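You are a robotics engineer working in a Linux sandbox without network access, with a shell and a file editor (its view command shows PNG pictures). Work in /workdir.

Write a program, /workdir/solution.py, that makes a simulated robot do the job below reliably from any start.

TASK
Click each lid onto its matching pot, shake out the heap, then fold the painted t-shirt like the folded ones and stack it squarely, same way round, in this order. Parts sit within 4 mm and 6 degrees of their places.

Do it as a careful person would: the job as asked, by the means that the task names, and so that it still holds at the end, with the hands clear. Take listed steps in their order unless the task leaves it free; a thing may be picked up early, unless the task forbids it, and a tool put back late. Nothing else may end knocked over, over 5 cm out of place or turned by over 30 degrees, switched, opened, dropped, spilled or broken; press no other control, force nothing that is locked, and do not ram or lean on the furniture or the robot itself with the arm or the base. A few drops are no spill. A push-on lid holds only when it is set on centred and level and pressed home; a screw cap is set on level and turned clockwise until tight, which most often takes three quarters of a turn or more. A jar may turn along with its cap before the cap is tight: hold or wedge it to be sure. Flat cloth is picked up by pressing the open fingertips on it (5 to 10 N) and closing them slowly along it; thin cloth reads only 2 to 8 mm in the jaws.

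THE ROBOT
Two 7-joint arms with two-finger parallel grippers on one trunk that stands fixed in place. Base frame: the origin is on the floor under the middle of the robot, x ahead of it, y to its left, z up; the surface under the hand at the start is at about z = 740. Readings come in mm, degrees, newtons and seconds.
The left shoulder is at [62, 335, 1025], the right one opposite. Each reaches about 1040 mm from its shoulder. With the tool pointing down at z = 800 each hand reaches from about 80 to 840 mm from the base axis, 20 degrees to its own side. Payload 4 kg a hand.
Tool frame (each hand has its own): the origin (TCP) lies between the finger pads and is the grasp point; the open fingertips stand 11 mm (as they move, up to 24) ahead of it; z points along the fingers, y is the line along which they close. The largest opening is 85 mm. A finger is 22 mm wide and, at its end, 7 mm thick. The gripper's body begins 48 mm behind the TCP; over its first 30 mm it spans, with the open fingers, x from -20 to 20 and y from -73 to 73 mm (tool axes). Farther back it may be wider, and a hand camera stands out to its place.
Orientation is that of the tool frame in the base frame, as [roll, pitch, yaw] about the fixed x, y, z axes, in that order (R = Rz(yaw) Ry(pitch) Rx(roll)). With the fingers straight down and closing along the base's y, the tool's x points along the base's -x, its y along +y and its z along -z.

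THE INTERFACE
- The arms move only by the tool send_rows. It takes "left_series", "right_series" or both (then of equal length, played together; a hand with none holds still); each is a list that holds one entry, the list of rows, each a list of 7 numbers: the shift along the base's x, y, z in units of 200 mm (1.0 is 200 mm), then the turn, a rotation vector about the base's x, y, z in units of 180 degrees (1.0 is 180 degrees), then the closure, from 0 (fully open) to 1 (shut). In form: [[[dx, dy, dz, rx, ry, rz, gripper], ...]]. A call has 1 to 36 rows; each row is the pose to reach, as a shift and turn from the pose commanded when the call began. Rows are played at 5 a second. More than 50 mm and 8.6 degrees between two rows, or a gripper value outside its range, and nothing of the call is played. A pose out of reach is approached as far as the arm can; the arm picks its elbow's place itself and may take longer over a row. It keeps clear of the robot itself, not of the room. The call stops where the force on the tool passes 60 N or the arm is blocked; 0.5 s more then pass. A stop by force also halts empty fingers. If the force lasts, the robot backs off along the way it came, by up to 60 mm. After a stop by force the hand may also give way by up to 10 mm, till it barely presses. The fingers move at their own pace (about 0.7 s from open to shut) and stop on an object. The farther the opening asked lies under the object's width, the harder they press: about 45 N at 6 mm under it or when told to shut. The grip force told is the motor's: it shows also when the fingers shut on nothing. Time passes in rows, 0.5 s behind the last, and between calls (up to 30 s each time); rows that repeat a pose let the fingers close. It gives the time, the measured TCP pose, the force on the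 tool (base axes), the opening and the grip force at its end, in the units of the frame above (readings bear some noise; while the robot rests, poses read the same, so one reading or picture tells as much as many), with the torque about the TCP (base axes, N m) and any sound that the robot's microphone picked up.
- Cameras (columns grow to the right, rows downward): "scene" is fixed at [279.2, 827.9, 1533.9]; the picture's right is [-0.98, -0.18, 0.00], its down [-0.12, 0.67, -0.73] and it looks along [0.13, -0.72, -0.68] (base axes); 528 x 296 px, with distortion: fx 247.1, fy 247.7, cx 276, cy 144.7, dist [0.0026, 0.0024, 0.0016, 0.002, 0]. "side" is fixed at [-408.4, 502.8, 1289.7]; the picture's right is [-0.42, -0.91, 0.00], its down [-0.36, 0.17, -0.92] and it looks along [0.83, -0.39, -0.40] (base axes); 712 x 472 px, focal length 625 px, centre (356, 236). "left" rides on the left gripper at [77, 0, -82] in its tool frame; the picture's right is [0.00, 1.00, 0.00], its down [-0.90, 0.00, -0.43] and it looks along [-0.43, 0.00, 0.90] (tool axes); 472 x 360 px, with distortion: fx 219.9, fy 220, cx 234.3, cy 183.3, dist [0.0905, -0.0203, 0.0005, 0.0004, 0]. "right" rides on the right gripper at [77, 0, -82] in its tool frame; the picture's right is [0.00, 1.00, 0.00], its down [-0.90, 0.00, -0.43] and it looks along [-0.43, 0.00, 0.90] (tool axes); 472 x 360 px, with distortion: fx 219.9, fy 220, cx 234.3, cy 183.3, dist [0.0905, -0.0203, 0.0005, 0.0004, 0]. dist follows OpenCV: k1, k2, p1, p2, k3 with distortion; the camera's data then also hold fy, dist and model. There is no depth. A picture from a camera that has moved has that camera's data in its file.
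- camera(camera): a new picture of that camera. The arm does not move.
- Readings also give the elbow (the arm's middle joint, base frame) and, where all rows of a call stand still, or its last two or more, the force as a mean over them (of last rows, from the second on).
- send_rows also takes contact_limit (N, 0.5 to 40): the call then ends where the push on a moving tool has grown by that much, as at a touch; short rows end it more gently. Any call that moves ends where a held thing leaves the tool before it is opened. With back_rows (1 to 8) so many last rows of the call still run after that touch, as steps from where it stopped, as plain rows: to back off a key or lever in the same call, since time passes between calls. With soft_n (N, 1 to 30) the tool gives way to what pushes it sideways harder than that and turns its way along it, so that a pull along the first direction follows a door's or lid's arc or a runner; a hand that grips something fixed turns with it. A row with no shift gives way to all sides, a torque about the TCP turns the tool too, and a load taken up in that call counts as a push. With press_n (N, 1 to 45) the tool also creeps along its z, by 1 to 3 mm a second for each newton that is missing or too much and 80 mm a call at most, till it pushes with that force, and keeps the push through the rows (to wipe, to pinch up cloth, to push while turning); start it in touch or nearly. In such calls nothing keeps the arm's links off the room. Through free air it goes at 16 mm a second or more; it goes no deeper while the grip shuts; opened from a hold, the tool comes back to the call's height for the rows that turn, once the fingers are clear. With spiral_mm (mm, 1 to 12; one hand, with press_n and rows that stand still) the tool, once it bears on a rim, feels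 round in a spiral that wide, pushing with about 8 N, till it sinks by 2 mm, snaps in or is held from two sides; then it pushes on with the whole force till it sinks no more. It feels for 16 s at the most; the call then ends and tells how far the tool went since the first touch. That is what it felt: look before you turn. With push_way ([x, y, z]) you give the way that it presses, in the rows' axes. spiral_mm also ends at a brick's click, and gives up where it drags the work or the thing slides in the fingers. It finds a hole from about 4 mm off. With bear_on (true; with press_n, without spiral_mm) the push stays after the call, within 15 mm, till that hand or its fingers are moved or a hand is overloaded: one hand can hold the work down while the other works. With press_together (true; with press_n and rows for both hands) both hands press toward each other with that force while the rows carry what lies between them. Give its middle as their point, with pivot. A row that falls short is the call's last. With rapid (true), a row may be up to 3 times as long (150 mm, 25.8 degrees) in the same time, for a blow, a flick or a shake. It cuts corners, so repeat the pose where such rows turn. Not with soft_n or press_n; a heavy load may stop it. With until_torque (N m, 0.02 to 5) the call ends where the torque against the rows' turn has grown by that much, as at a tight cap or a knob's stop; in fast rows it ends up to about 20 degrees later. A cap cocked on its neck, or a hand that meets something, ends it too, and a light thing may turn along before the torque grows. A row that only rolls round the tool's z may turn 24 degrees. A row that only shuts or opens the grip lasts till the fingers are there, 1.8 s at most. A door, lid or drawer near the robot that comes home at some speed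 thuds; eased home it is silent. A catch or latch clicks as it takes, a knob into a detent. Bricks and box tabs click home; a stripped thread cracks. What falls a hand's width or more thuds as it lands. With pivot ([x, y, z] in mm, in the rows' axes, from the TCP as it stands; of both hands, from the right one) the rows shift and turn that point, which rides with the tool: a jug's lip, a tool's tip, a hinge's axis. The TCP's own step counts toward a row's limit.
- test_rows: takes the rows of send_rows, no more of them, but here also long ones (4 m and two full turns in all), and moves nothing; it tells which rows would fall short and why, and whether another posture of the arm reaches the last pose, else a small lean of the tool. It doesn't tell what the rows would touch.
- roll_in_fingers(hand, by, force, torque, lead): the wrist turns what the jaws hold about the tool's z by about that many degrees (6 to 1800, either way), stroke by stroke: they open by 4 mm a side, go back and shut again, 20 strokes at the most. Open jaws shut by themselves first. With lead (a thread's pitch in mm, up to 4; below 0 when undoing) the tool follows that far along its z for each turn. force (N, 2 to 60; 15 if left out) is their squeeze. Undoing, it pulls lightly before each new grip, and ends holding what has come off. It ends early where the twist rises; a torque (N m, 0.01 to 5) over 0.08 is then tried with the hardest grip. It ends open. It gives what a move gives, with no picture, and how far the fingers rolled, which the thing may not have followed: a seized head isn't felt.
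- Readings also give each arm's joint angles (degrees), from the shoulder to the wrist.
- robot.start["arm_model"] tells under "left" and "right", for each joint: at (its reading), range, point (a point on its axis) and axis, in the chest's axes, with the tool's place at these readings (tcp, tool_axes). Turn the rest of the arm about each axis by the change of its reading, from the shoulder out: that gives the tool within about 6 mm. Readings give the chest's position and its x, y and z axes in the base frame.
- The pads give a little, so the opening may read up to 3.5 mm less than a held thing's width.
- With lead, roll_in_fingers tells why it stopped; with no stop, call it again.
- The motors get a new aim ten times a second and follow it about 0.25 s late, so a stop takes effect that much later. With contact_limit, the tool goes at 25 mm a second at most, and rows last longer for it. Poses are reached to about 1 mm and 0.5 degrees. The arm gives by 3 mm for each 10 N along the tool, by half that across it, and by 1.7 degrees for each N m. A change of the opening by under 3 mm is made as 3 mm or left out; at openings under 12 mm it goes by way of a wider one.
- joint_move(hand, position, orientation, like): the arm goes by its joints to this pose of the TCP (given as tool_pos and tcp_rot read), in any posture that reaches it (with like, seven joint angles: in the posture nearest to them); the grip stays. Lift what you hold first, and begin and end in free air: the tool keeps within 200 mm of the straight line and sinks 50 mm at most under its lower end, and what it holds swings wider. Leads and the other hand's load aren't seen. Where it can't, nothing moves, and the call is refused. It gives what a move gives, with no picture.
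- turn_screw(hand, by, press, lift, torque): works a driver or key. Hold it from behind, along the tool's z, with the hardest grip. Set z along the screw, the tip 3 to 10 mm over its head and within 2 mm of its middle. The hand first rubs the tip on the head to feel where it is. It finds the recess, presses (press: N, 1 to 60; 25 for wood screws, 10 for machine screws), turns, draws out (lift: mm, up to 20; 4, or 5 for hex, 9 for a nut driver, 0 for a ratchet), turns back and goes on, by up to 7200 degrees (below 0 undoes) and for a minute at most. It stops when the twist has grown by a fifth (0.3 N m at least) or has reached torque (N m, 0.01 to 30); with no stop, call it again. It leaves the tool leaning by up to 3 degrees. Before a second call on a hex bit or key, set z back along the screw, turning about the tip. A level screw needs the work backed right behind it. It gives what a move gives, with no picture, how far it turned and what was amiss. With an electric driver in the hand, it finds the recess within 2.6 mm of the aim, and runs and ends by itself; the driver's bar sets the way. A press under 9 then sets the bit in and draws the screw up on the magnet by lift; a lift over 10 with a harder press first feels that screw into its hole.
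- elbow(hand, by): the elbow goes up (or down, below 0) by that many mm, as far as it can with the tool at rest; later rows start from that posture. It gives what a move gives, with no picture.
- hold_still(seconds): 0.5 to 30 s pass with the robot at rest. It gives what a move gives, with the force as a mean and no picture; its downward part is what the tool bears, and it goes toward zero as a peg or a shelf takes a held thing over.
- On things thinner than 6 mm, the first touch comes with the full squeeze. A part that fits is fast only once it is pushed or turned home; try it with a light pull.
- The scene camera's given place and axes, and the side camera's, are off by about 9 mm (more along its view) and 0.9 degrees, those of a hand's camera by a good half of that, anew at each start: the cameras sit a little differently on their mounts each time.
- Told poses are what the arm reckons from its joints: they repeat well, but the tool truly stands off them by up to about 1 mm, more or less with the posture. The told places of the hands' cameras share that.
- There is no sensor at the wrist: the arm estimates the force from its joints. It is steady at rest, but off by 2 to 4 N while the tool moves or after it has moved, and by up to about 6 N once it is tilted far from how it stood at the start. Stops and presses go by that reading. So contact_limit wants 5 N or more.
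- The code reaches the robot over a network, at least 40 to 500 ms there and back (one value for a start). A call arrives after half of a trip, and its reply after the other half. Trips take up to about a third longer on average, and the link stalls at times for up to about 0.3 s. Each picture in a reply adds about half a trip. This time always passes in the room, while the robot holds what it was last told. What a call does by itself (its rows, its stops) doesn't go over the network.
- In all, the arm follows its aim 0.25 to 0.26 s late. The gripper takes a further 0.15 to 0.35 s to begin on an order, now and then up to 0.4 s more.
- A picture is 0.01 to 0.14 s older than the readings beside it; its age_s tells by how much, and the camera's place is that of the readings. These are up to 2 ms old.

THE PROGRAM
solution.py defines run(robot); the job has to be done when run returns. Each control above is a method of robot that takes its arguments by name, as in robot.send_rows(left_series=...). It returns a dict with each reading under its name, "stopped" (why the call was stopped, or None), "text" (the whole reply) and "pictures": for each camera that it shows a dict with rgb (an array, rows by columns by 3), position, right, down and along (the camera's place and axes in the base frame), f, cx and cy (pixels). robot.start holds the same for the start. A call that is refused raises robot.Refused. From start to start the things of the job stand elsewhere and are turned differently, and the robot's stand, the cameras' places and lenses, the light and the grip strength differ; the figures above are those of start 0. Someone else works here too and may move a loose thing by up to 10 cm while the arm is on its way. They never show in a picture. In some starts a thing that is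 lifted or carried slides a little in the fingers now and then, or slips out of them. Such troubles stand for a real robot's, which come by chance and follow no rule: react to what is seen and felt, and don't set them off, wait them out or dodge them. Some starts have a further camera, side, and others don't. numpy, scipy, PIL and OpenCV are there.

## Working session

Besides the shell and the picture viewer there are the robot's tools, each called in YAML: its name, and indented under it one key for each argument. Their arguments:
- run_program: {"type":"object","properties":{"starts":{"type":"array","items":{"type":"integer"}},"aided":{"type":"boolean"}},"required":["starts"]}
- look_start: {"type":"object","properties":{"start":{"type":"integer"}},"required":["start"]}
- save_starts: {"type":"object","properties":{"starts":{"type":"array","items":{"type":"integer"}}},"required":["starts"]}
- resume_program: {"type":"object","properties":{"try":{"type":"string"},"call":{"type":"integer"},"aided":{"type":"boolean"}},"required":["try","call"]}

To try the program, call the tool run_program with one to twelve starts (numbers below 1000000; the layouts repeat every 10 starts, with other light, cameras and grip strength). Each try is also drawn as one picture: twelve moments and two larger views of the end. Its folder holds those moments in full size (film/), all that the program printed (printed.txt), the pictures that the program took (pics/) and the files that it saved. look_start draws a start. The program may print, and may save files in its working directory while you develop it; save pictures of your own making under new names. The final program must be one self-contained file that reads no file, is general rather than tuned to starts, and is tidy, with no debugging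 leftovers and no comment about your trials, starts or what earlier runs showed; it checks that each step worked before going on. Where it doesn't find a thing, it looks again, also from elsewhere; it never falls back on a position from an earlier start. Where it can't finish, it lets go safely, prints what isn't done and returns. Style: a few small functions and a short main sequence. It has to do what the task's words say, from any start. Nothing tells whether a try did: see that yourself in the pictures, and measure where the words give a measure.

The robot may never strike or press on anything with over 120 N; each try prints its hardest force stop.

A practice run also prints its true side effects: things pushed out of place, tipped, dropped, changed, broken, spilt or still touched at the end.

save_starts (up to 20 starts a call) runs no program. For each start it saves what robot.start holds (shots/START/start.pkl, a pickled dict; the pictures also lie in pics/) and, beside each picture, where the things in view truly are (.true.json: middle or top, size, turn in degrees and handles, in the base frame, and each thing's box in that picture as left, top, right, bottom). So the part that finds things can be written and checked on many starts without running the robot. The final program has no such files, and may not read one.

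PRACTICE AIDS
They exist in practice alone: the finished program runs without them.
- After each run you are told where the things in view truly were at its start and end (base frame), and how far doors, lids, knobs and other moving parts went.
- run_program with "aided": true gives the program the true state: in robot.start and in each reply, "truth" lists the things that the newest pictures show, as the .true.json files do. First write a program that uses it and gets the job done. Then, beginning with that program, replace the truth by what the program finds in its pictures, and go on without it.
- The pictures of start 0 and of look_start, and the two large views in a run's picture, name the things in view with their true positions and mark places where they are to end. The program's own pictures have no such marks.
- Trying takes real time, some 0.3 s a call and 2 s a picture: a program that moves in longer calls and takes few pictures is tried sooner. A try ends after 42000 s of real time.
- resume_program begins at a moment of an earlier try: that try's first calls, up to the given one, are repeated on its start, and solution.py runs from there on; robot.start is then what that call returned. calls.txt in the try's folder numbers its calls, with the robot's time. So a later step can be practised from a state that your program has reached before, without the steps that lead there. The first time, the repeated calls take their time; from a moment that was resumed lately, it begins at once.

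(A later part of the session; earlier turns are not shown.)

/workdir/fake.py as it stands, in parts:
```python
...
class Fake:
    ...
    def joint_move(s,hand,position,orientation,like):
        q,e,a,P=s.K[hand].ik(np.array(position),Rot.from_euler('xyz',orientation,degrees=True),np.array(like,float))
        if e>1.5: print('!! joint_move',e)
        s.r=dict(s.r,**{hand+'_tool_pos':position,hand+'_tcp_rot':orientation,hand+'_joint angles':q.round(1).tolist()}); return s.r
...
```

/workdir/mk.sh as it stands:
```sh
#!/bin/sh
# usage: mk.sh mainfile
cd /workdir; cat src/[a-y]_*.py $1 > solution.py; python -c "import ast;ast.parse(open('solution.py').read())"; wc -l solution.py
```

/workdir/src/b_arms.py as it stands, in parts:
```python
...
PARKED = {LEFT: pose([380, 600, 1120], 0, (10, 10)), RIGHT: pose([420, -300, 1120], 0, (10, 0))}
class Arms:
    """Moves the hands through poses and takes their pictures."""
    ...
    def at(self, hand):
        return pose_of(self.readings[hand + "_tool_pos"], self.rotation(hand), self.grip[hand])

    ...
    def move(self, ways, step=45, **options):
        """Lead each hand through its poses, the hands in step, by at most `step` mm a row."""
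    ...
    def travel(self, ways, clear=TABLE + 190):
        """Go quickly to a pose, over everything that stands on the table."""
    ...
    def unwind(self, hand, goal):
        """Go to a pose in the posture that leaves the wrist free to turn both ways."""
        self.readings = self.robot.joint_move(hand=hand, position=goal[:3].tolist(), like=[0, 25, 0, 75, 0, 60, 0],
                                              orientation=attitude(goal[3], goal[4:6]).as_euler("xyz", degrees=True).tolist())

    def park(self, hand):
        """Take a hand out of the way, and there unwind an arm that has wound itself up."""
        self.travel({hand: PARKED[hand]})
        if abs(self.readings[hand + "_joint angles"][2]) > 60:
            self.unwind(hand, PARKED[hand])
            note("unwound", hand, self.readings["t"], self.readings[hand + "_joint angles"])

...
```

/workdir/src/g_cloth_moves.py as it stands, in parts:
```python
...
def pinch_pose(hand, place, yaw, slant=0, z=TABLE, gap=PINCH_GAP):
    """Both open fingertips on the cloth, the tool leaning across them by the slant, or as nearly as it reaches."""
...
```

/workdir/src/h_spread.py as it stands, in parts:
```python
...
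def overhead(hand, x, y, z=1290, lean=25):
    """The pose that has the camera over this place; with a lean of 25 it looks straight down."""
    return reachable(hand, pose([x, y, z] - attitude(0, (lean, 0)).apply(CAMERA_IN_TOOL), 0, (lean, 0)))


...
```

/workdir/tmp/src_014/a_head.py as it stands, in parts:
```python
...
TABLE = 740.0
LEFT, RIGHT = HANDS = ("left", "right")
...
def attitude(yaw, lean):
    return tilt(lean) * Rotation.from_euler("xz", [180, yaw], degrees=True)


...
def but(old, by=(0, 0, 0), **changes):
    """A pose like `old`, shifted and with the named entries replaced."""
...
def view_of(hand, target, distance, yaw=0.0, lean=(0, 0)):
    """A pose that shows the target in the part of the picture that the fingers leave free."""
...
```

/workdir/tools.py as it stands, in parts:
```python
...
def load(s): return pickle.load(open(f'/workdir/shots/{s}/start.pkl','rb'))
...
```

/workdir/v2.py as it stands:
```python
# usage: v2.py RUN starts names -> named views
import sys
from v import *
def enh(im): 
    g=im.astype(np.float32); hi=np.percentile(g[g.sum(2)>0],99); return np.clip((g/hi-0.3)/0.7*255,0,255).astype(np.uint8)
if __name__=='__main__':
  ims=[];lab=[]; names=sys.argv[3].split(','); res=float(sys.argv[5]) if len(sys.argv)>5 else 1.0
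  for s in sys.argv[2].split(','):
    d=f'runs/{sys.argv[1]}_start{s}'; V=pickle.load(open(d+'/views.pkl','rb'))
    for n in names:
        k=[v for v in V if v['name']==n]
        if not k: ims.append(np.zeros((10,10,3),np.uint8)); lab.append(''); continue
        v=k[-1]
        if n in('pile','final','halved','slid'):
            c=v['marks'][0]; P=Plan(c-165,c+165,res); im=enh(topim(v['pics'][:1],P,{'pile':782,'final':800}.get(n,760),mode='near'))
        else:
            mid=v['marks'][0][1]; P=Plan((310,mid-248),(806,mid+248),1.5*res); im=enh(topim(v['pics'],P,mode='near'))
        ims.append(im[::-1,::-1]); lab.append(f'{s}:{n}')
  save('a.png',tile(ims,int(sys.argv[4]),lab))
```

View /workdir/tmp/a.png

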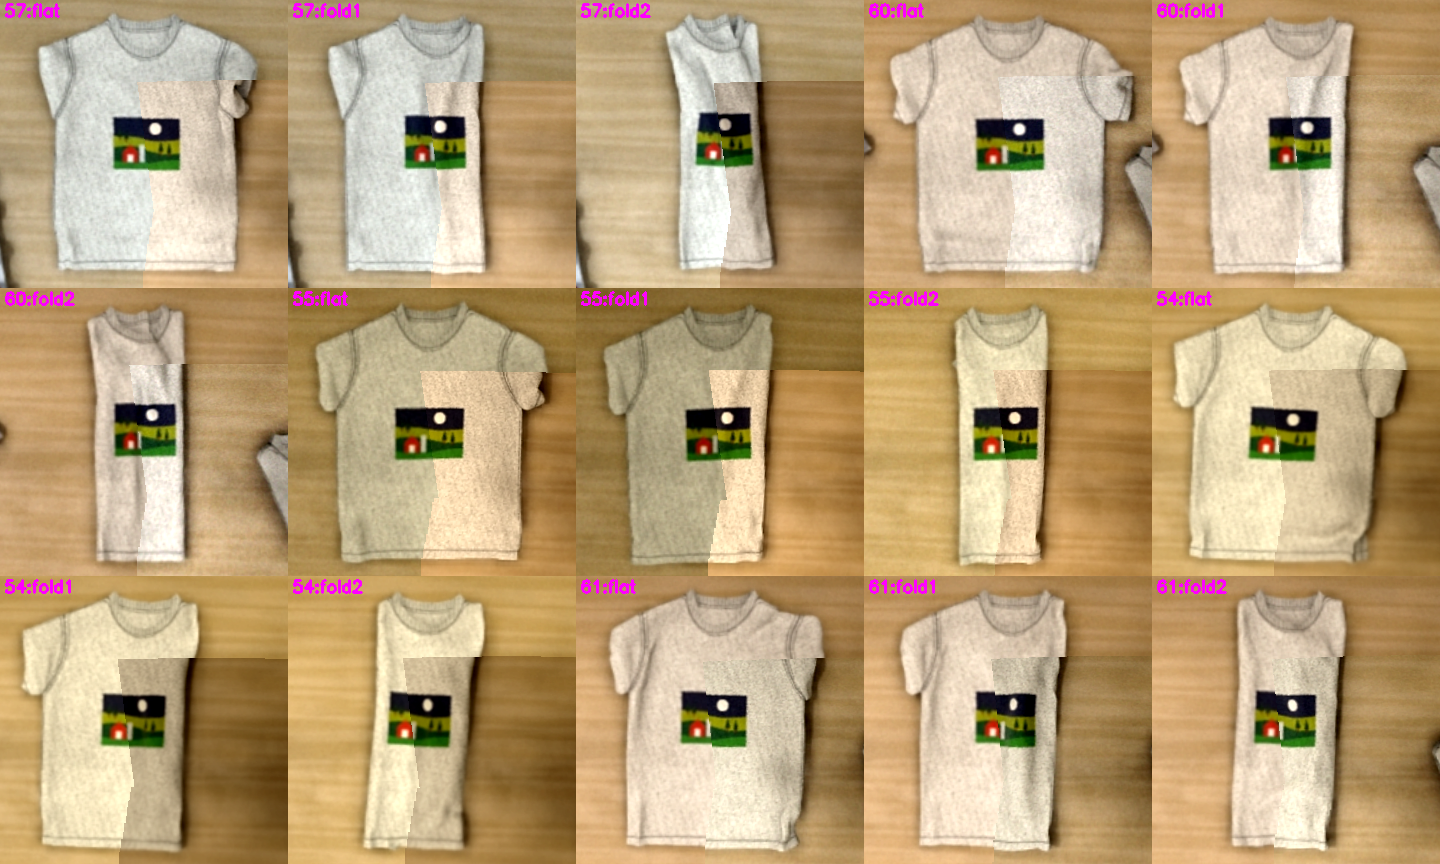

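```bash
cd /workdir; grep -H TROUBLE runs/01[0-9]_start*/log.txt | cut -c6-170 | awk -F: '{k=$1":"$2":"$3; if(k!=p) print; p=k}' | head -50; for s in 59 57; do echo == $s; awk '/^bench/{p=1} p' runs/016_start$s/log.txt | grep -E '^(view|span|hem|flat|stretch|TROUBLE|pinch)' | cut -c1-150; done
```

```text
016_start52/log.txt:TROUBLE the cloth is not in the fingers
016_start56/log.txt:TROUBLE the lid is not in the fingers
016_start57/log.txt:TROUBLE the cloth is not in the fingers
016_start58/log.txt:TROUBLE a hand did not get where it was sent: stopped in row 6 (right hand): the arm was blocked; the commanded pose is now the measured one 9.11
016_start58/log.txt:TROUBLE the red lid is not to be found
016_start58/log.txt:TROUBLE the cloth is not in the fingers
016_start58/log.txt:TROUBLE a hand did not get where it was sent: out of reach 306.63247593694064 {'left': array([ 466.84687307,  330.        , 1100.86501577,    0. 
016_start58/log.txt:TROUBLE a hand did not get where it was sent: out of reach 306.3584977709094 {'left': array([ 466.84687307,  330.        , 1100.86501577,    0.  
016_start58/log.txt:TROUBLE the shirt does not come to lie squarely on the pile
016_start59/log.txt:TROUBLE the fingers do not catch the cloth
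016_start62/log.txt:TROUBLE a hand did not get where it was sent: out of reach 145.76405416768048 {'left': array([ 3.68404967e+02, -1.57913456e+01,  9.15863319e+02, 
016_start63/log.txt:TROUBLE the cloth is not in the fingers
016_start63/log.txt:TROUBLE a hand did not get where it was sent: out of reach 315.4952488880103 {'left': array([ 466.84687307,  330.        , 1100.86501577,    0.  
016_start63/log.txt:TROUBLE a hand did not get where it was sent: out of reach 315.43329121090244 {'left': array([ 466.84687307,  330.        , 1100.86501577,    0. 
016_start63/log.txt:TROUBLE the shirt does not come to lie squarely on the pile
== 59
view 371.4 3556.25 31637.5
pinch 397.1 ('right', [733.0, -426.0, 763.0, -39.0, 0.0, -0.0, 36.0], [-0.9, -0.1, 5.2], 4.8, [-0.8, -2.7, 6.9]) None
pinch 428.0 ('left', [749.0, 45.0, 764.0, 16.0, 12.0, 3.0, 36.0], [-0.4, -1.5, 4.6], 7.8, [0.7, -0.2, 7.3]) None
span 333.4136469912412
pinch 461.1 ('right', [651.0, -134.0, 763.0, -31.0, 0.0, -0.0, 36.0], [-0.2, 1.3, 5.1], 7.0, [-0.1, 1.3, 6.1]) None
stretch 216.2265305183432 [np.float64(277.8), np.float64(-219.7)] True [[-0.4, -2.4, -0.2], [0.3, 4.1, -1.3]]
hem 10.9 [365.  67.] 179
view 481.8 0.0 85381.25
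pinch 493.2 ('left', [781.0, 229.0, 763.0, -27.0, 5.0, -3.0, 36.0], [2.5, -2.3, 5.7], 4.8, [-1.9, 0.2, 6.9]) ('right', [564.0, -96.0, 763.0, -45.0, 0.
stretch 194.70979045749087 [np.float64(247.3), np.float64(-186.2)] True [[-0.9, -1.7, 0.5], [0.8, 3.2, 0.0]]
hem 2.0 [956.  21.] -2
view 518.6 0.0 99656.25
pinch 529.3 ('left', [554.0, 168.0, 763.0, -2.0, 0.0, -0.0, 36.0], [1.1, -2.1, 3.6], 3.3, [0.0, -1.2, 6.3]) ('right', [542.0, -95.0, 763.0, -2.0, 0.0,
hem 2.8 [773.  29.] 0
view 546.4 0.0 139612.5
pinch 560.2 ('left', [673.0, -142.0, 765.0, 1.0, 20.0, 0.0, 36.0], [2.4, 0.1, 3.1], 4.1, [0.0, 2.8, 6.7]) None
pinch 584.3 ('right', [694.0, -98.0, 763.0, -4.0, 0.0, -0.0, 36.0], [-1.4, 0.9, 4.4], 3.3, [-0.8, 1.7, 7.9]) None
stretch 195.6311580500407 [np.float64(249.6), np.float64(-189.8)] True [[0.5, -3.0, 1.2], [1.8, 3.4, -1.3]]
hem 2.9 [934. 256.] 53
view 605.7 643.75 72956.25
pinch 616.3 ('left', [786.0, 239.0, 764.0, -40.0, 6.0, -5.0, 36.0], [1.1, -0.3, 3.6], 3.7, [0.1, -0.5, 7.8]) ('right', [582.0, 6.0, 763.0, -82.0, 0.0,
pinch 625.2 ('right', [597.0, 8.0, 763.0, -82.0, 0.0, -0.0, 36.0], [0.2, 0.7, 3.4], 1.9, [-0.7, -0.5, 6.9]) None
pinch 634.7 ('right', [609.0, 10.0, 763.0, -82.0, 0.0, -0.0, 36.0], [-0.2, -0.0, 3.6], 1.9, [-0.4, 1.7, 6.5]) None
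TROUBLE the fingers do not catch the cloth
pinch 664.6 ('right', [673.0, -118.0, 763.0, -1.0, 0.0, -0.0, 36.0], [-0.3, 0.7, 3.1], 3.7, [-0.9, 0.4, 7.1]) None
span 410.8857262062045
stretch 206.6015307300505 [np.float64(259.1), np.float64(-199.3)] True [[-1.1, -0.5, 0.8], [1.1, 1.9, -0.7]]
hem 7.6 [955. 212.] 48
view 689.3 1212.5 75868.75
pinch 705.8 ('left', [771.0, 244.0, 763.0, -36.0, 3.0, -2.0, 36.0], [0.2, -1.4, 7.3], 6.7, [-0.8, 0.7, 7.0]) ('right', [591.0, -39.0, 763.0, -53.0, 0.
stretch 166.0219488501445 [np.float64(210.7), np.float64(-148.7)] True [[-0.4, -1.4, 0.9], [1.0, 2.1, -0.2]]
view 725.9 581.25 55606.25
== 57
view 351.5 3525.0 32475.0
pinch 367.3 ('right', [642.0, -624.0, 764.0, 101.0, 2.0, -12.0, 36.0], [1.1, 2.3, 4.0], 3.9, [1.8, 0.5, 7.4]) None
pinch 393.2 ('left', [813.0, 106.0, 765.0, -18.0, 17.0, -6.0, 36.0], [2.3, -1.5, 6.3], 2.1, [0.9, -0.5, 6.3]) None
pinch 402.9 ('left', [807.0, 93.0, 764.0, -21.0, 15.0, -6.0, 36.0], [0.9, 0.2, 7.0], 2.3, [1.4, -0.9, 6.5]) None
span 390.41010488971716
stretch 196.14212958974414 [np.float64(245.1), np.float64(-186.2)] True [[-1.2, -2.3, 0.8], [-0.4, 3.3, -0.9]]
hem 2.0 [930.  90.] 10
view 422.5 4918.75 110112.5
flat? 7.6 [849. -58.] -2 355.0 -12 [ 87. 326.]
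pinch 432.2 ('left', [505.0, 150.0, 763.0, 10.0, 0.0, 0.0, 36.0], [1.1, -1.8, 4.1], 3.6, [0.3, -0.6, 7.1]) ('right', [548.0, -109.0, 763.0, 10.0, 0.0,
hem 1.9 [774.  28.] 0
view 450.0 4868.75 139493.75
flat? 3.0 [787.  33.] 1 448.0 0 [192. 178.]
pinch 463.3 ('left', [374.0, -54.0, 765.0, 0.0, 20.0, 0.0, 36.0], [-1.3, 15.5, 4.2], 3.6, [2.0, -0.6, 7.4]) ('right', [740.0, -56.0, 764.0, 0.0, 8.0, 
pinch 482.7 ('left', [365.0, 109.0, 765.0, 1.0, 20.0, 0.0, 36.0], [0.8, -18.6, 3.8], 2.1, [1.2, 2.0, 5.0]) ('right', [724.0, 122.0, 765.0, 1.0, 26.0, 
pinch 516.2 ('left', [552.0, 105.0, 753.0, 93.0, 1.0, -24.0, 85.0], [42.5, 6.9, 13.6], 0.0, [-2.9, -1.5, 11.0]) ('right', [560.0, -38.0, 750.0, -87.0,
TROUBLE the cloth is not in the fingers
pinch 541.1 ('left', [603.0, -103.0, 763.0, 48.0, 0.0, 0.0, 36.0], [-1.7, 1.2, 6.3], 3.6, [-1.0, -0.3, 6.8]) None
span 227.63314784978047
pinch 568.2 ('right', [693.0, -123.0, 763.0, -1.0, 0.0, -0.0, 36.0], [-2.0, 0.5, 3.6], 3.9, [0.1, 0.9, 7.1]) None
stretch 208.508740823976 [np.float64(267.8), np.float64(-208.2)] True [[0.0, -3.3, 1.4], [0.3, 2.2, -0.4]]
hem 6.6 [962. 181.] 48
view 588.2 2137.5 79693.75
pinch 603.6 ('left', [805.0, 219.0, 764.0, -46.0, 10.0, -10.0, 36.0], [0.4, -1.2, 7.3], 7.3, [-1.0, -0.7, 6.9]) ('right', [597.0, -50.0, 763.0, -64.0,
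stretch 169.60484957689155 [np.float64(210.1), np.float64(-148.7)] True [[-1.0, -4.1, 1.2], [0.1, 2.7, -0.9]]
view 622.2 875.0 59593.75
pinch 632.7 ('left', [782.0, 193.0, 764.0, -37.0, 6.0, -5.0, 36.0], [-0.0, -1.4, 6.5], 5.2, [0.2, -1.6, 7.7]) ('right', [585.0, -159.0, 763.0, -47.0, 
stretch 200.65498374074838 [np.float64(263.1), np.float64(-203.6)] False [[1.1, -4.0, 1.3], [-0.4, 5.0, -0.6]]
view 653.3 0.0 45231.25
pinch 668.5 ('left', [763.0, 268.0, 763.0, -1.0, 2.0, -0.0, 36.0], [1.3, -1.7, 6.7], 3.6, [-0.7, -0.9, 6.7]) None
pinch 696.8 ('right', [735.0, -118.0, 763.0, 8.0, 2.0, 0.0, 36.0], [-0.9, 1.3, 4.4], 7.5, [0.0, 0.7, 7.0]) None
span 406.72168616881004
stretch 204.4371174713633 [np.float64(262.4), np.float64(-203.4)] True [[0.2, -3.0, 1.3], [0.2, 2.9, -1.3]]
hem 9.9 [1050.  -48.] -13
view 716.1 1500.0 73331.25
```

```bash
cd /workdir; cat v3.py; python - <<'EOF'
import pickle
for s in (57,59):
    V=pickle.load(open(f'runs/016_start{s}/views.pkl','rb')); print(s,[(i,v['name'],len(v['pics'])) for i,v in enumerate(V)])
EOF
```

```text
# usage: v3.py RUN start:idx,... -> top views with outline and marks
import sys
from v import *
from v2 import enh
ims=[];lab=[]
P=Plan((330,-680),(940,400),float(sys.argv[3]) if len(sys.argv)>3 else 3.0)
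for it in sys.argv[2].split(','):
    s,r=it.split(':'); V=pickle.load(open(f'runs/{sys.argv[1]}_start{s}/views.pkl','rb')); a,b=(r.split('-')*2)[:2]
    for i in range(int(a),min(int(b)+1,len(V))):
        v=V[i]; im=enh(topim(v['pics'][-1:] if len(v['marks'])==1 else v['pics'],P,mode='near')); sh=np.unpackbits(v['shirt'])[:WORKTOP.xy[...,0].size].reshape(WORKTOP.xy.shape[:2])
        for m in outline_of(sh)[::3]:
            q=((m-P.low)/P.step).round().astype(int); cv2.circle(im,(int(q[1]),int(q[0])),0,(0,0,255),-1)
        for m in v['marks']:
            q=((m-P.low)/P.step).round().astype(int); cv2.circle(im,(int(q[1]),int(q[0])),3,(255,0,0),-1)
        ims.append(im[::-1,::-1]); lab.append(f'{s}:{i}')
save('a.png',tile(ims,int(sys.argv[4]) if len(sys.argv)>4 else 4,lab))
57 [(0, 'pile', 2), (1, '', 2), (2, '', 1), (3, '', 2), (4, 'flat', 2), (5, 'fold1', 2), (6, 'fold2', 2), (7, 'pile', 2), (8, '', 1), (9, '', 1), (10, '', 2), (11, '', 2), (12, '', 2), (13, '', 1), (14, '', 2)]
59 [(0, 'pile', 2), (1, '', 2), (2, '', 1), (3, '', 1), (4, '', 2), (5, '', 2), (6, '', 2), (7, '', 1), (8, '', 2), (9, '', 1), (10, '', 2), (11, '', 2)]
```

```bash
cd /workdir; sed -i 's/P=Plan((330,-680),(940,400)/P=Plan((330,-330),(940,360)/' v3.py; python v3.py 016 59:2-11,57:8-14 2.4 6
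```

```text
(no output)
```

View /workdir/tmp/a.png

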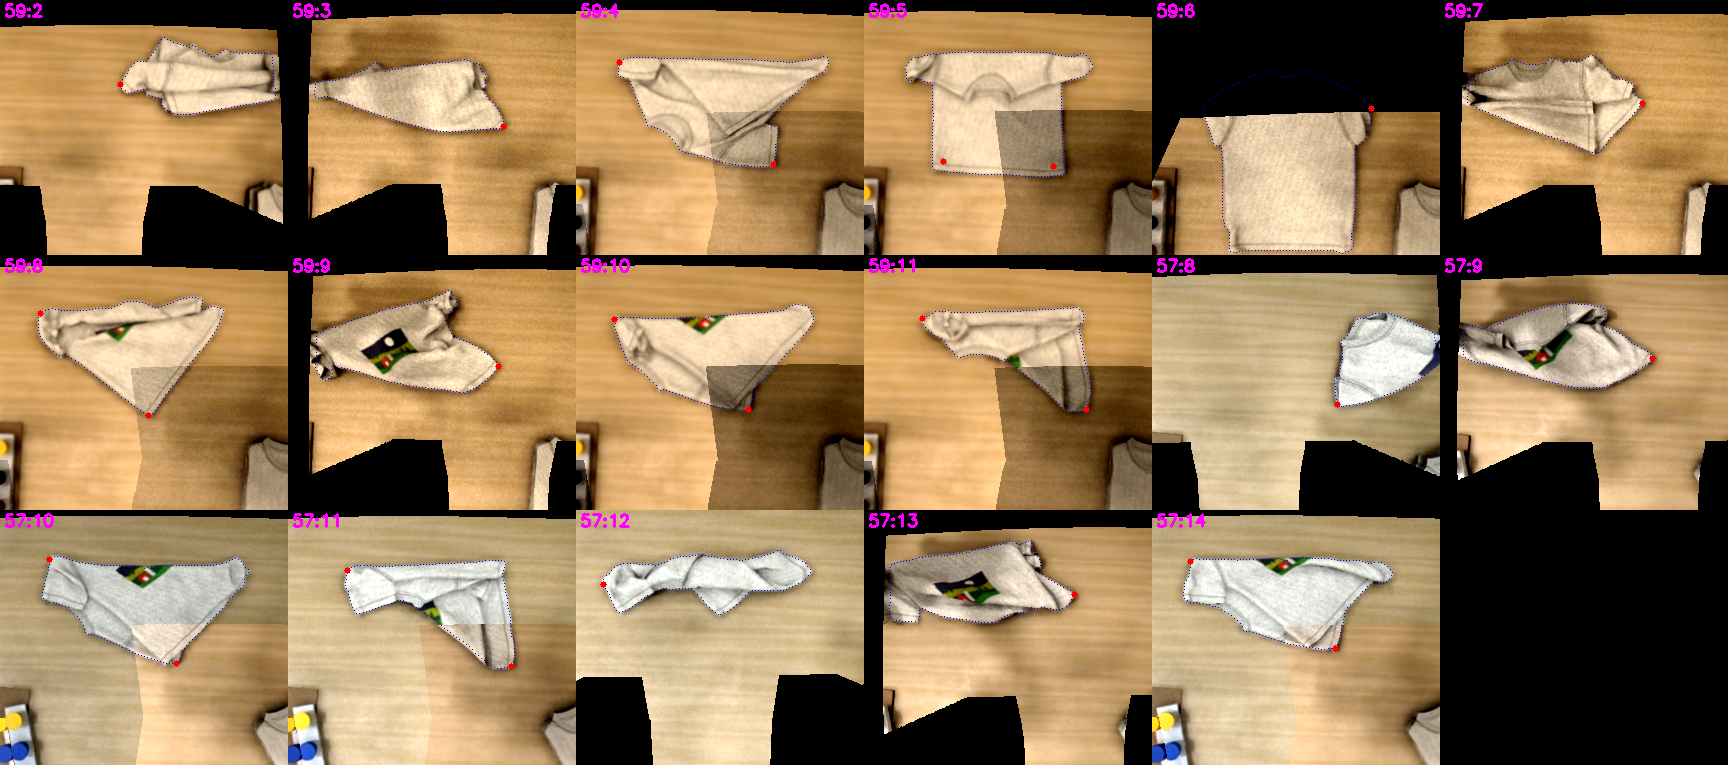

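```bash
cd /workdir; cat > chain.py <<'EOF'
import glob,re,sys
for d in sorted(glob.glob('runs/01[1-9]_start*')+glob.glob('runs/02*_start*')):
    if len(sys.argv)>1 and not any(d[5:].startswith(a) for a in sys.argv[1:]): continue
    try: L=open(d+'/log.txt').read().splitlines()
    except: continue
    out=[];hem='';on=False
    for l in L:
        w=l.split()
        if not w: continue
        if w[0]=='span': out.append('S%d'%float(w[1]))
        elif w[0]=='hem': hem='h%s@%s'%(w[1],w[-1])
        elif w[0]=='view':
            try: out.append('[%dk %s %s]'%(float(w[3])/1000,'U' if float(w[2])>1200 else 'D',hem))
            except: out.append('[?]')
            hem=''
        elif w[0]=='fold': out.append('fold')
        elif w[0]=='square?': out.append('STACK')
        elif w[0]=='TROUBLE': out.append('T!')
        elif w[0]=='act': out.append(w[1])
    print(d[5:].replace('_start',':'),' '.join(out))
EOF
python chain.py | cut -c1-330
```

```text
011:20 [?]
011:21 [?]
011:22 
011:23 [?]
011:24 [?]
011:25 [?]
011:26 [?]
011:27 [?] [?]
011:28 
011:29 [?]
012:30 [?] [?] [?]
012:31 [?] [?] [?] fold fold
012:32 [?] [?] [?] [?] [?] [?] fold fold
012:33 [?] [?] [?] fold fold
012:34 [?] [?] [?] fold fold
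012:35 [?]
012:36 [?] [?] [?] [?] [?] [?] [?] [?]
012:37 [?]
012:38 [?] [?] [?] [?] [?] [?] [?] [?]
012:39 [?] [?] [?] [?] fold fold
014:40 [?] [?] [?] fold fold
014:41 [?] [?] [?] [?] fold fold
014:42 [?] [?] [?] fold fold
014:43 [?] [?] [?] fold fold
014:44 [?] [?] [?] [?] [?] [?] [?] [?] [?] [?]
014:45 [?] [?] [?] fold fold
014:46 [?] [?] [?] [?] fold fold
014:47 [?] [?] [?] [?] [?]
014:48 [?] [?] [?] [?] fold fold
014:49 [?] [?] [?] [?] [?]
014:50 [?] [?] [?] [?] fold fold
014:51 [?] [?] [?] [?] fold fold
016:52 [31k U ] S410 [108k U h1.7@1] [130k U h2.4@-1] [136k U h3.4@0] T! S360 [83k D h6.3@-63] [131k D h6.2@-107] [102k D h1.9@-2]
016:53 [32k U ] S387 [106k U h2.5@3] [142k U h3.2@-1] fold fold STACK
016:54 [32k U ] S388 [91k D h8.7@13] [103k U h2.4@1] [142k U h2.3@-1] fold fold STACK
016:55 [31k U ] S399 [89k D h9.9@13] [104k U h1.9@2] [142k U h2.4@1] fold fold STACK
016:56 T! [31k U ] S400 [100k D h8.8@7] [99k D h2.2@-2] [140k U h2.7@0] fold fold STACK
016:57 [32k U ] S390 [110k U h2.0@10] [139k U h1.9@0] fold fold T! S227 [79k U h6.6@48] [59k D ] [45k D ] S406 [73k U h9.9@-13]
016:58 T! T! [29k U ] S421 [107k D h9.5@10] [104k D h1.6@3] [140k U h1.9@0] fold T! T! T! T! T! T! T!
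016:59 [31k U ] S333 [85k D h10.9@179] [99k D h2.0@-2] [139k D h2.8@0] [72k D h2.9@53] T! S410 [75k U h7.6@48] [55k D ]
016:60 [32k U ] S400 [110k U h2.4@3] [145k U h3.1@0] fold fold STACK
016:61 [32k U ] S388 [112k U h2.6@7] [137k U h2.5@-1] fold fold STACK
016:62 [31k U ] S394 [97k D h8.8@10] [101k D h1.9@10] [140k U h3.7@1] fold T! [65k U ] S367 [87k D h5.0@64] [85k D h9.9@21] [106k D h1.9@-1]
016:63 [32k U ] S409 [109k U h2.3@10] [139k U h2.0@0] fold T! T! T! T! T! T! T!
```

```bash
cd /workdir; for s in 40 41 42 43 44 45 46 47 48 49 50 51; do echo -n "$s: "; grep -E '^(view|span)' runs/014_start$s/log.txt | cut -c1-80 | awk '{ $2=($1=="view")?"":int($2); printf "%s | ", $0}' | cut -c1-420; echo; done; python v3.py 016 52:5-10,62:7-12,54:2-4,55:2-4 2.4 6
```

```text
40: view  hem inf None 2975.0 32050.0 | view  hem 2.1 (array([927., 71.]), 4) 4750.0 126912.5 | view  hem 3.1 (array([769., 46.]), -2) 4737.5 141568.75 | 

41: view  hem inf None 2781.25 32468.75 | view  hem 9.7 (array([973., 85.]), 14) 0.0 92693.75 | view  hem 1.5 (array([941., 27.]), 1) 1975.0 102943.75 | view  hem 2.5 (array([771., 19.]), -1) 4781.25 140043.75 | 

42: view  hem inf None 3325.0 31156.25 | view  hem 2.6 (array([932., 49.]), 0) 4631.25 108618.75 | view  hem 3.1 (array([771., 75.]), 0) 4987.5 141675.0 | 

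43: view  hem inf None 2762.5 32093.75 | view  hem 2.7 (array([934., 77.]), 9) 4993.75 107756.25 | view  hem 3.2 (array([772., 24.]), -1) 4962.5 142525.0 | 

44: view  hem inf None 2956.25 32193.75 | view  hem 9.4 (array([979., 128.]), 20) 0.0 91318.75 | view  hem 2.5 (array([945., 29.]), 3) 2700.0 103475.0 | view  hem inf None 1568.75 25712.5 | view  hem inf None 306.25 59756.25 | view  hem 4.9 (array([ 705., -301.]), -82) 0.0 80225.0 | view  hem 2.7 (array([ 544., -260.]), -82) 0.0 112237.5 | view  hem 3.3 (array([781., 26.]), 4) 0.0 107675.0 | view  hem 3.6 (array([772., 1

45: view  hem inf None 3443.75 31337.5 | view  hem 2.5 (array([939., -44.]), -6) 4487.5 104800.0 | view  hem 2.9 (array([774., 29.]), 1) 4968.75 139456.25 | 

46: view  hem inf None 2818.75 31375.0 | view  hem 8.5 (array([964., 83.]), 13) 0.0 99068.75 | view  hem 1.9 (array([944., 14.]), -3) 1050.0 104768.75 | view  hem 2.5 (array([769., 24.]), 2) 4793.75 141943.75 | 

47: view  hem inf None 3706.25 32637.5 | view  hem 2.7 (array([935., 27.]), 12) 0.0 107856.25 | view  hem 2.1 (array([772., 3.]), 0) 0.0 140150.0 | view  hem 2.1 (array([931., -27.]), -4) 4706.25 106450.0 | view  hem 2.9 (array([772., 3.]), 0) 4806.25 137256.25 | 

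48: view  hem inf None 2593.75 29550.0 | view  hem 8.6 (array([943., 183.]), 17) 0.0 99468.75 | view  hem 2.2 (array([946., 84.]), -1) 425.0 103375.0 | view  hem 2.4 (array([772., 90.]), 0) 4881.25 141625.0 | 

49: view  hem inf None 3525.0 32250.0 | view  hem 2.7 (array([916., 35.]), 10) 0.0 110731.25 | view  hem 2.3 (array([772., 37.]), 1) 0.0 138237.5 | view  hem 3.1 (array([916., 33.]), -4) 4662.5 120231.25 | view  hem 2.5 (array([772., 0.]), -2) 4856.25 141231.25 | 

50: view  hem inf None 3062.5 32125.0 | view  hem 8.6 (array([979., 75.]), 7) 37.5 89187.5 | view  hem 2.1 (array([951., 58.]), 4) 1512.5 102112.5 | view  hem 2.4 (array([773., 45.]), -1) 4806.25 140531.25 | 

51: view  hem inf None 2725.0 32237.5 | view  hem 8.8 (array([1012., 117.]), 8) 1318.75 79868.75 | view  hem 2.8 (array([922., 43.]), 5) 2781.25 102918.75 | view  hem 2.6 (array([774., 27.]), -1) 4712.5 141750.0 | 
```

View /workdir/tmp/a.png

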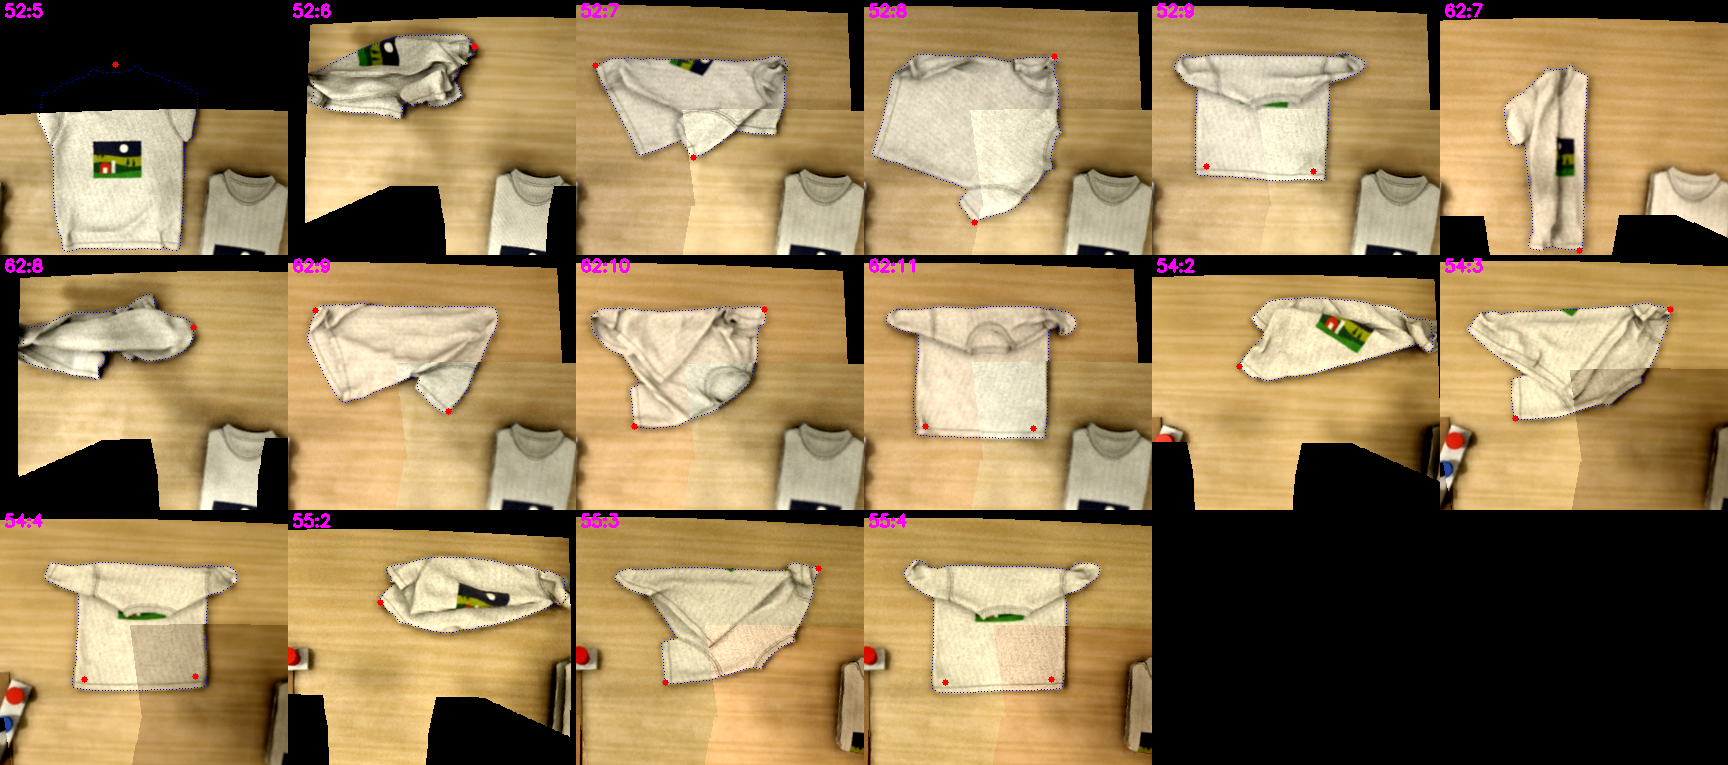

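```bash
cd /workdir; cp -r src tmp/src_016; cat > m_t.py <<'EOF'


def run(robot):
    arms = Arms(robot)
    arms.unwind(LEFT, view_of(LEFT, np.array([470, 450, TABLE]), 450))
    arms.unwind(RIGHT, PARKED[RIGHT])
    def state(tag):
        r = arms.readings
        print(tag, [(arms.at(h)[:6].round().astype(int).tolist(), np.round(r[h + "_elbow"]).astype(int).tolist(), np.round(r[h + "_joint angles"]).astype(int).tolist()) for h in HANDS])
    def attempt(tag, f):
        try:
            f(); state(tag + " ok")
        except Trouble as t:
            state(tag + " FAIL"); print("   ", arms.readings["text"][:500].replace("\n", " | "))
    for middle in (30, 100, 140):
        for lean in (0, -25):
            attempt("look", lambda: arms.travel({LEFT: overhead(LEFT, 500, middle + 160), RIGHT: overhead(RIGHT, 540, middle - 160, 1280, 0)}))
            goals = {LEFT: pinch_pose(LEFT, (365, middle + 78), 0, 20, z=TABLE + 15), RIGHT: pinch_pose(RIGHT, (725, middle + 88), 0, z=TABLE + 15)}
            attempt(f"down {middle}", lambda: arms.travel(goals, TABLE + 150))
            held = {h: but(arms.at(h), by=(0, -18, 0)) for h in HANDS}
            attempt(f"swing {middle} {lean}", lambda: arms.move({h: [but(p, by=(0, -15, 25)), but(p, by=(0, -142, 147), lean=p[4:6] + [0, lean * (h == LEFT)])] for h, p in held.items()}, step=30))
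            attempt("back", lambda: arms.move(held, step=30))
            if lean:
                attempt("left aside", lambda: arms.move({LEFT: [but(arms.at(LEFT), by=(0, 0, 40)), but(arms.at(LEFT), by=(0, 150, 150))]}))
            attempt("left away", lambda: arms.travel({LEFT: overhead(LEFT, 520, 330, 1200, 15)}))
            attempt("right away", lambda: arms.travel({RIGHT: overhead(RIGHT, 520, -330, 1200, 15)}))
EOF
./mk.sh m_t.py
```

```text
1332 solution.py
```

run_program:
  starts: [53]

```text
start 53: the program crashed; ended at 91 s after 29 calls; force stops 0; side effects: none; picture: runs/017_start53/film.png
truly, at the start (base frame, mm): fabric paint set middle [382.0, 341.0, 766.0], turned 108.0 degrees; red pot lid middle [439.0, 431.0, 752.0], turned -177.0 degrees; blue pot lid middle [509.0, 488.0, 752.0], turned -63.0 degrees; yellow pot lid middle [324.0, 489.0, 752.0], turned 38.0 degrees; painted t-shirt middle [796.0, -524.0, 772.0], its own corners (two of the hem, then the upper outer ends) [[796.0, -444.0, 741.0], [800.0, -517.0, 741.0], [695.0, -567.0, 741.0], [876.0, -473.0, 741.0]], the middle of its top edge [769.0, -606.0, 745.0], 21% lying open; paint set board middle [430.0, 428.0, 743.0], turned -83.0 degrees
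truly, at the end (base frame, mm): fabric paint set middle [382.0, 341.0, 766.0], turned 108.0 degrees; red pot lid middle [439.0, 431.0, 752.0], turned -177.0 degrees; blue pot lid middle [509.0, 488.0, 752.0], turned -63.0 degrees; yellow pot lid middle [324.0, 489.0, 752.0], turned 38.0 degrees; painted t-shirt middle [796.0, -524.0, 772.0], its own corners (two of the hem, then the upper outer ends) [[796.0, -444.0, 741.0], [800.0, -517.0, 741.0], [695.0, -567.0, 741.0], [876.0, -473.0, 741.0]], the middle of its top edge [769.0, -606.0, 745.0], 21% lying open
, -72])]
right away ok [([467, 330, 1100, 0, 15, 0], [77, 327, 1445], [32, 2, 33, 97, -1, 67, 2]), ([467, -330, 1101, 0, 15, 0], [75, -340, 1445], [-16, 2, -17, 96, 1, 66, 0])]
look ok [([465, 260, 1184, 0, 25, 0], [36, 357, 1444], [39, -5, 22, 91, 10, 70, -18]), ([463, -60, 1197, 0, 2, 2], [235, -269, 1403], [21, 26, -27, 47, 12, 107, -42])]
down 100 ok [([365, 179, 779, 0, 20, 0], [184, 124, 1370], [60, 34, 32, 144, 30, -13, -66]), ([718, 188, 779, 0, 38, 0], [347, -43, 1134], [46, 75, -8, 36, 47, 50, -71])]
swing 100 -25 ok [([366, 18, 927, 0, 20, -25], [148, 304, 1435], [20, 13, -26, 131, 14, 5, -56]), ([718, 28, 926, 0, 38, 0], [325, -168, 1308], [32, 48, -10, 69, 48, 41, -68])]
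back ok [([365, 161, 779, 0, 20, 0], [182, 128, 1373], [60, 34, 28, 142, 20, -9, -58]), ([718, 170, 779, 0, 38, 0], [347, -50, 1153], [45, 72, -6, 42, 46, 47, -73])]
left aside ok [([365, 311, 929, 0, 20, 0], [42, 345, 1445], [26, -3, 20, 139, 7, 25, -11]), ([718, 170, 779, 0, 38, 0], [347, -51, 1154], [45, 72, -6, 43, 47, 46, -73])]
left away ok [([467, 330, 1100, 0, 15, 0], [75, 330, 1445], [23, 2, 24, 97, -1, 66, 1]), ([718, 169, 779, 0, 38, 0], [347, -51, 1154], [45, 72, -6, 43, 47, 46, -73])]
right away ok [([467, 329, 1100, 0, 15, 0], [75, 330, 1445], [23, 2, 24, 97, -1, 66, 1]), ([466, -329, 1101, 0, 15, 0], [75, -340, 1445], [-16, 3, -17, 96, 1, 67, 0])]
look ok [([465, 300, 1183, 0, 25, 0], [26, 354, 1444], [27, -6, 18, 92, 5, 69, -9]), ([463, -21, 1197, 0, 3, 2], [249, -249, 1392], [25, 30, -30, 42, 16, 107, -46])]
Traceback (most recent call last):
  File "solution.py", line 1325, in run
    attempt(f"down {middle}", lambda: arms.travel(goals, TABLE + 150))
    ~~~~~~~^^^^^^^^^^^^^^^^^^^^^^^^^^^^^^^^^^^^^^^^^^^^^^^^^^^^^^^^^^^
  File "solution.py", line 1318, in attempt
    f(); state(tag + " ok")
    ~^^
  File "solution.py", line 1325, in <lambda>
    attempt(f"down {middle}", lambda: arms.travel(goals, TABLE + 150))
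                                      ~~~~~~~~~~~^^^^^^^^^^^^^^^^^^^^
  File "solution.py", line 205, in travel
    detours[hand] = [but(start, z=max(start[2], clear)), but(goal, z=max(goal[2], clear)), goal]
                                                                         ~~~~^^^
TypeError: 'NoneType' object is not subscriptable
```

```bash
cd /workdir; cut -c1-620 runs/017_start53/printed.txt | grep -v -E '^(look|right away)' | head -24
```

```text
down 30 ok [([365, 109, 779, 0, 20, 0], [153, 101, 1365], [69, 36, 30, 135, 61, -3, -108]), ([723, 118, 780, 0, 26, 0], [374, -87, 1164], [38, 71, -6, 39, 28, 53, -53])]
swing 30 0 ok [([366, -52, 926, 0, 20, 0], [172, 186, 1404], [54, 26, -12, 101, 32, 48, -84]), ([723, -43, 927, 0, 26, 0], [346, -214, 1311], [23, 47, -11, 63, 28, 50, -43])]
back ok [([364, 91, 779, 0, 20, 0], [160, 108, 1368], [67, 35, 23, 133, 61, 2, -110]), ([723, 100, 779, 0, 26, 0], [376, -98, 1177], [37, 69, -6, 44, 28, 50, -53])]
left away ok [([467, 330, 1102, 0, 15, 0], [76, 334, 1445], [6, 2, 7, 96, 0, 67, 1]), ([723, 101, 780, 0, 26, 0], [376, -98, 1178], [37, 69, -6, 44, 28, 50, -53])]
down 30 ok [([366, 108, 779, 0, 20, 0], [153, 101, 1366], [69, 36, 29, 135, 57, -2, -104]), ([723, 118, 780, 0, 26, 0], [376, -91, 1165], [38, 71, -8, 40, 30, 52, -54])]
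swing 30 -25 ok [([366, -52, 927, 0, 20, -25], [164, 258, 1426], [37, 18, -17, 122, 34, 10, -83]), ([723, -42, 927, 0, 26, 0], [348, -218, 1310], [22, 48, -13, 63, 29, 50, -44])]
back ok [([366, 91, 778, 0, 20, 0], [156, 103, 1366], [68, 36, 25, 133, 47, 1, -96]), ([723, 100, 780, 0, 26, 0], [380, -104, 1178], [36, 69, -9, 44, 32, 50, -55])]
left aside ok [([366, 241, 929, 0, 20, 0], [62, 335, 1446], [26, 0, 2, 136, 18, 26, -38]), ([723, 100, 780, 0, 26, 0], [380, -104, 1179], [36, 69, -9, 44, 32, 50, -55])]
left away ok [([467, 330, 1100, 0, 15, 0], [77, 331, 1445], [15, 2, 16, 96, -1, 67, 1]), ([723, 99, 780, 0, 26, 0], [380, -104, 1179], [36, 69, -9, 44, 32, 50, -55])]
down 100 ok [([366, 179, 779, 0, 20, 0], [184, 124, 1371], [60, 34, 32, 144, 28, -12, -64]), ([718, 188, 780, 0, 38, 0], [344, -40, 1136], [46, 75, -5, 36, 44, 49, -70])]
swing 100 0 ok [([366, 18, 927, 0, 20, 0], [113, 205, 1423], [69, 19, 15, 113, 19, 39, -69]), ([719, 27, 926, 0, 38, 0], [322, -164, 1309], [33, 48, -8, 69, 46, 40, -67])]
back ok [([365, 161, 779, 0, 20, 0], [174, 117, 1369], [63, 35, 31, 142, 29, -9, -69]), ([718, 171, 780, 0, 38, 0], [344, -47, 1154], [46, 72, -4, 42, 44, 46, -72])]
left away ok [([467, 331, 1101, 0, 15, 0], [77, 327, 1445], [31, 2, 33, 97, -2, 67, 2]), ([718, 171, 780, 0, 38, 0], [344, -48, 1155], [46, 72, -4, 43, 44, 46, -72])]
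down 100 ok [([365, 179, 779, 0, 20, 0], [184, 124, 1370], [60, 34, 32, 144, 30, -13, -66]), ([718, 188, 779, 0, 38, 0], [347, -43, 1134], [46, 75, -8, 36, 47, 50, -71])]
swing 100 -25 ok [([366, 18, 927, 0, 20, -25], [148, 304, 1435], [20, 13, -26, 131, 14, 5, -56]), ([718, 28, 926, 0, 38, 0], [325, -168, 1308], [32, 48, -10, 69, 48, 41, -68])]
back ok [([365, 161, 779, 0, 20, 0], [182, 128, 1373], [60, 34, 28, 142, 20, -9, -58]), ([718, 170, 779, 0, 38, 0], [347, -50, 1153], [45, 72, -6, 42, 46, 47, -73])]
left aside ok [([365, 311, 929, 0, 20, 0], [42, 345, 1445], [26, -3, 20, 139, 7, 25, -11]), ([718, 170, 779, 0, 38, 0], [347, -51, 1154], [45, 72, -6, 43, 47, 46, -73])]
left away ok [([467, 330, 1100, 0, 15, 0], [75, 330, 1445], [23, 2, 24, 97, -1, 66, 1]), ([718, 169, 779, 0, 38, 0], [347, -51, 1154], [45, 72, -6, 43, 47, 46, -73])]
Traceback (most recent call last):
  File "solution.py", line 1325, in run
```

```bash
cd /workdir; for s in 58 63 62; do grep -B2 -A3 -m1 'TROUBLE the cloth\|TROUBLE a hand did not get where it was sent: out' runs/016_start$s/log.txt | grep '^elbow' | cut -c1-200; done; python - <<'EOF'
import pickle
s=pickle.load(open('/workdir/shots/53/start.pkl','rb'))
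print([j['range'] for j in s['arm_model']['left']['joints']] if 'joints' in s['arm_model']['left'] else s['arm_model']['left'])
EOF
cat > m_t.py <<'EOF'


def run(robot):
    arms = Arms(robot)
    arms.unwind(LEFT, view_of(LEFT, np.array([470, 450, TABLE]), 450))
    arms.unwind(RIGHT, PARKED[RIGHT])
    def state(tag):
        r = arms.readings
        print(tag, [(arms.at(h)[:3].round().astype(int).tolist(), np.round(r[h + "_elbow"]).astype(int).tolist(), np.round(r[h + "_joint angles"]).astype(int).tolist()) for h in HANDS])
    def attempt(tag, f, tell=False):
        try:
            f()
            if tell: state(tag + " ok")
        except Trouble as t:
            state(tag + " FAIL"); print("   ", arms.readings["text"][:260].replace("\n", " | "))
    for middle, j3, near_lean, away in ((100, 35, 20, 0), (100, 35, 20, -25), (100, 35, 0, 0), (30, 35, 20, 0), (100, 0, 20, 0), (140, 35, 20, -25), (140, 0, 10, -15)):
        print("==", middle, j3, near_lean, away)
        arms.park(LEFT); arms.park(RIGHT)
        g = PARKED[RIGHT]
        arms.readings = robot.joint_move(hand=RIGHT, position=g[:3].tolist(), like=[j3, 10, j3, 90, 0, 70, 0], orientation=attitude(g[3], g[4:6]).as_euler("xyz", degrees=True).tolist())
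        attempt("look", lambda: arms.travel({LEFT: overhead(LEFT, 500, middle + 160), RIGHT: overhead(RIGHT, 540, middle - 160, 1280, 0)}))
        goals = {LEFT: pinch_pose(LEFT, (365, middle + 78), 0, near_lean, z=TABLE + 5), RIGHT: pinch_pose(RIGHT, (725, middle + 88), 25 * (middle > 110), z=TABLE + 5)}
        attempt("down", lambda: arms.travel(goals, TABLE + 150), True)
        held = {h: but(arms.at(h), by=(0, -18, 0)) for h in HANDS}
        attempt("swing", lambda: arms.move({h: [but(p, by=(0, -15, 25)), but(p, by=(0, -169, 147), lean=p[4:6] + [0, away * (h == LEFT)])] for h, p in held.items()}, step=30), True)
        attempt("back", lambda: arms.move(held, step=30))
        attempt("left away", lambda: arms.travel({LEFT: overhead(LEFT, 520, 330, 1200, 15)}))
        attempt("right away", lambda: arms.travel({RIGHT: overhead(RIGHT, 520, -330, 1200, 15)}))
EOF
./mk.sh m_t.py
```

```text
elbow right 14 [196.0, -227.0, 1408.8] [463.0, -63.0, 1197.0, 0.0, 2.0, 1.0, 85.0] [38.9, 23.7, 10.9, 48.5, -4.7, 105.5, -30.3]
elbow left -86 [191.0, 117.0, 1364.0] [368.0, 158.0, 769.0, -2.0, 18.0, -1.0, 0.0] [59.9, 36.0, 29.5, 140.1, 41.6, -9.8, -77.6]
elbow right 49 [177.0, -221.9, 1414.0] [464.0, -130.0, 1198.0, 0.0, 0.0, 0.0, 85.0] [45.0, 21.7, 34.4, 53.9, -12.7, 107.3, -16.5]
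elbow left -88 [144.9, 85.9, 1357.1] [358.0, 93.0, 770.0, 0.0, 20.0, 0.0, 0.0] [72.1, 37.5, 28.7, 134.1, 53.6, -1.7, -104.5]
elbow right 50 [181.0, -199.0, 1406.1] [464.0, -77.0, 1197.0, -0.0, 2.0, 1.0, 85.0] [49.5, 24.6, 35.0, 49.9, -14.8, 107.2, -22.1]
{'at': [23.76, 16.32, 41.99, 89.16, -11.01, 78.67, -160.87], 'range': [[-175.0, 175.0], [-126.0, 126.0], [-175.0, 175.0], [2.0, 145.0], [-175.0, 175.0], [-117.0, 117.0], [-175.0, 175.0]], 'point': [[60.0, 330.0, -128.4], [62.2, 334.9, 0.0], [118.8, 316.9, 201.9], [174.8, 287.1, 402.6], [369.7, 348.5, 360.8], [467.8, 382.6, 340.2], [468.1, 382.6, 172.7]], 'axis': [[0.0, 0.0, -1.0], [0.4029, 0.9152, 0.0], [0.2572, -0.1132, 0.9597], [-0.2881, 0.939, 0.188], [0.9261, 0.3232, -0.1948], [-0.3294, 0.9442, 0.0007], [0.0014, 0.0012, -1.0]], 'slides': [False, False, False, False, False, False, False], 'tcp': [468.3, 382.8, 30.7], 'tool_axes': [[-1.0, -0.0018, -0.0014], [-0.0018, 1.0, 0.0012], [0.0014, 0.0012, -1.0]]}
1334 solution.py
```

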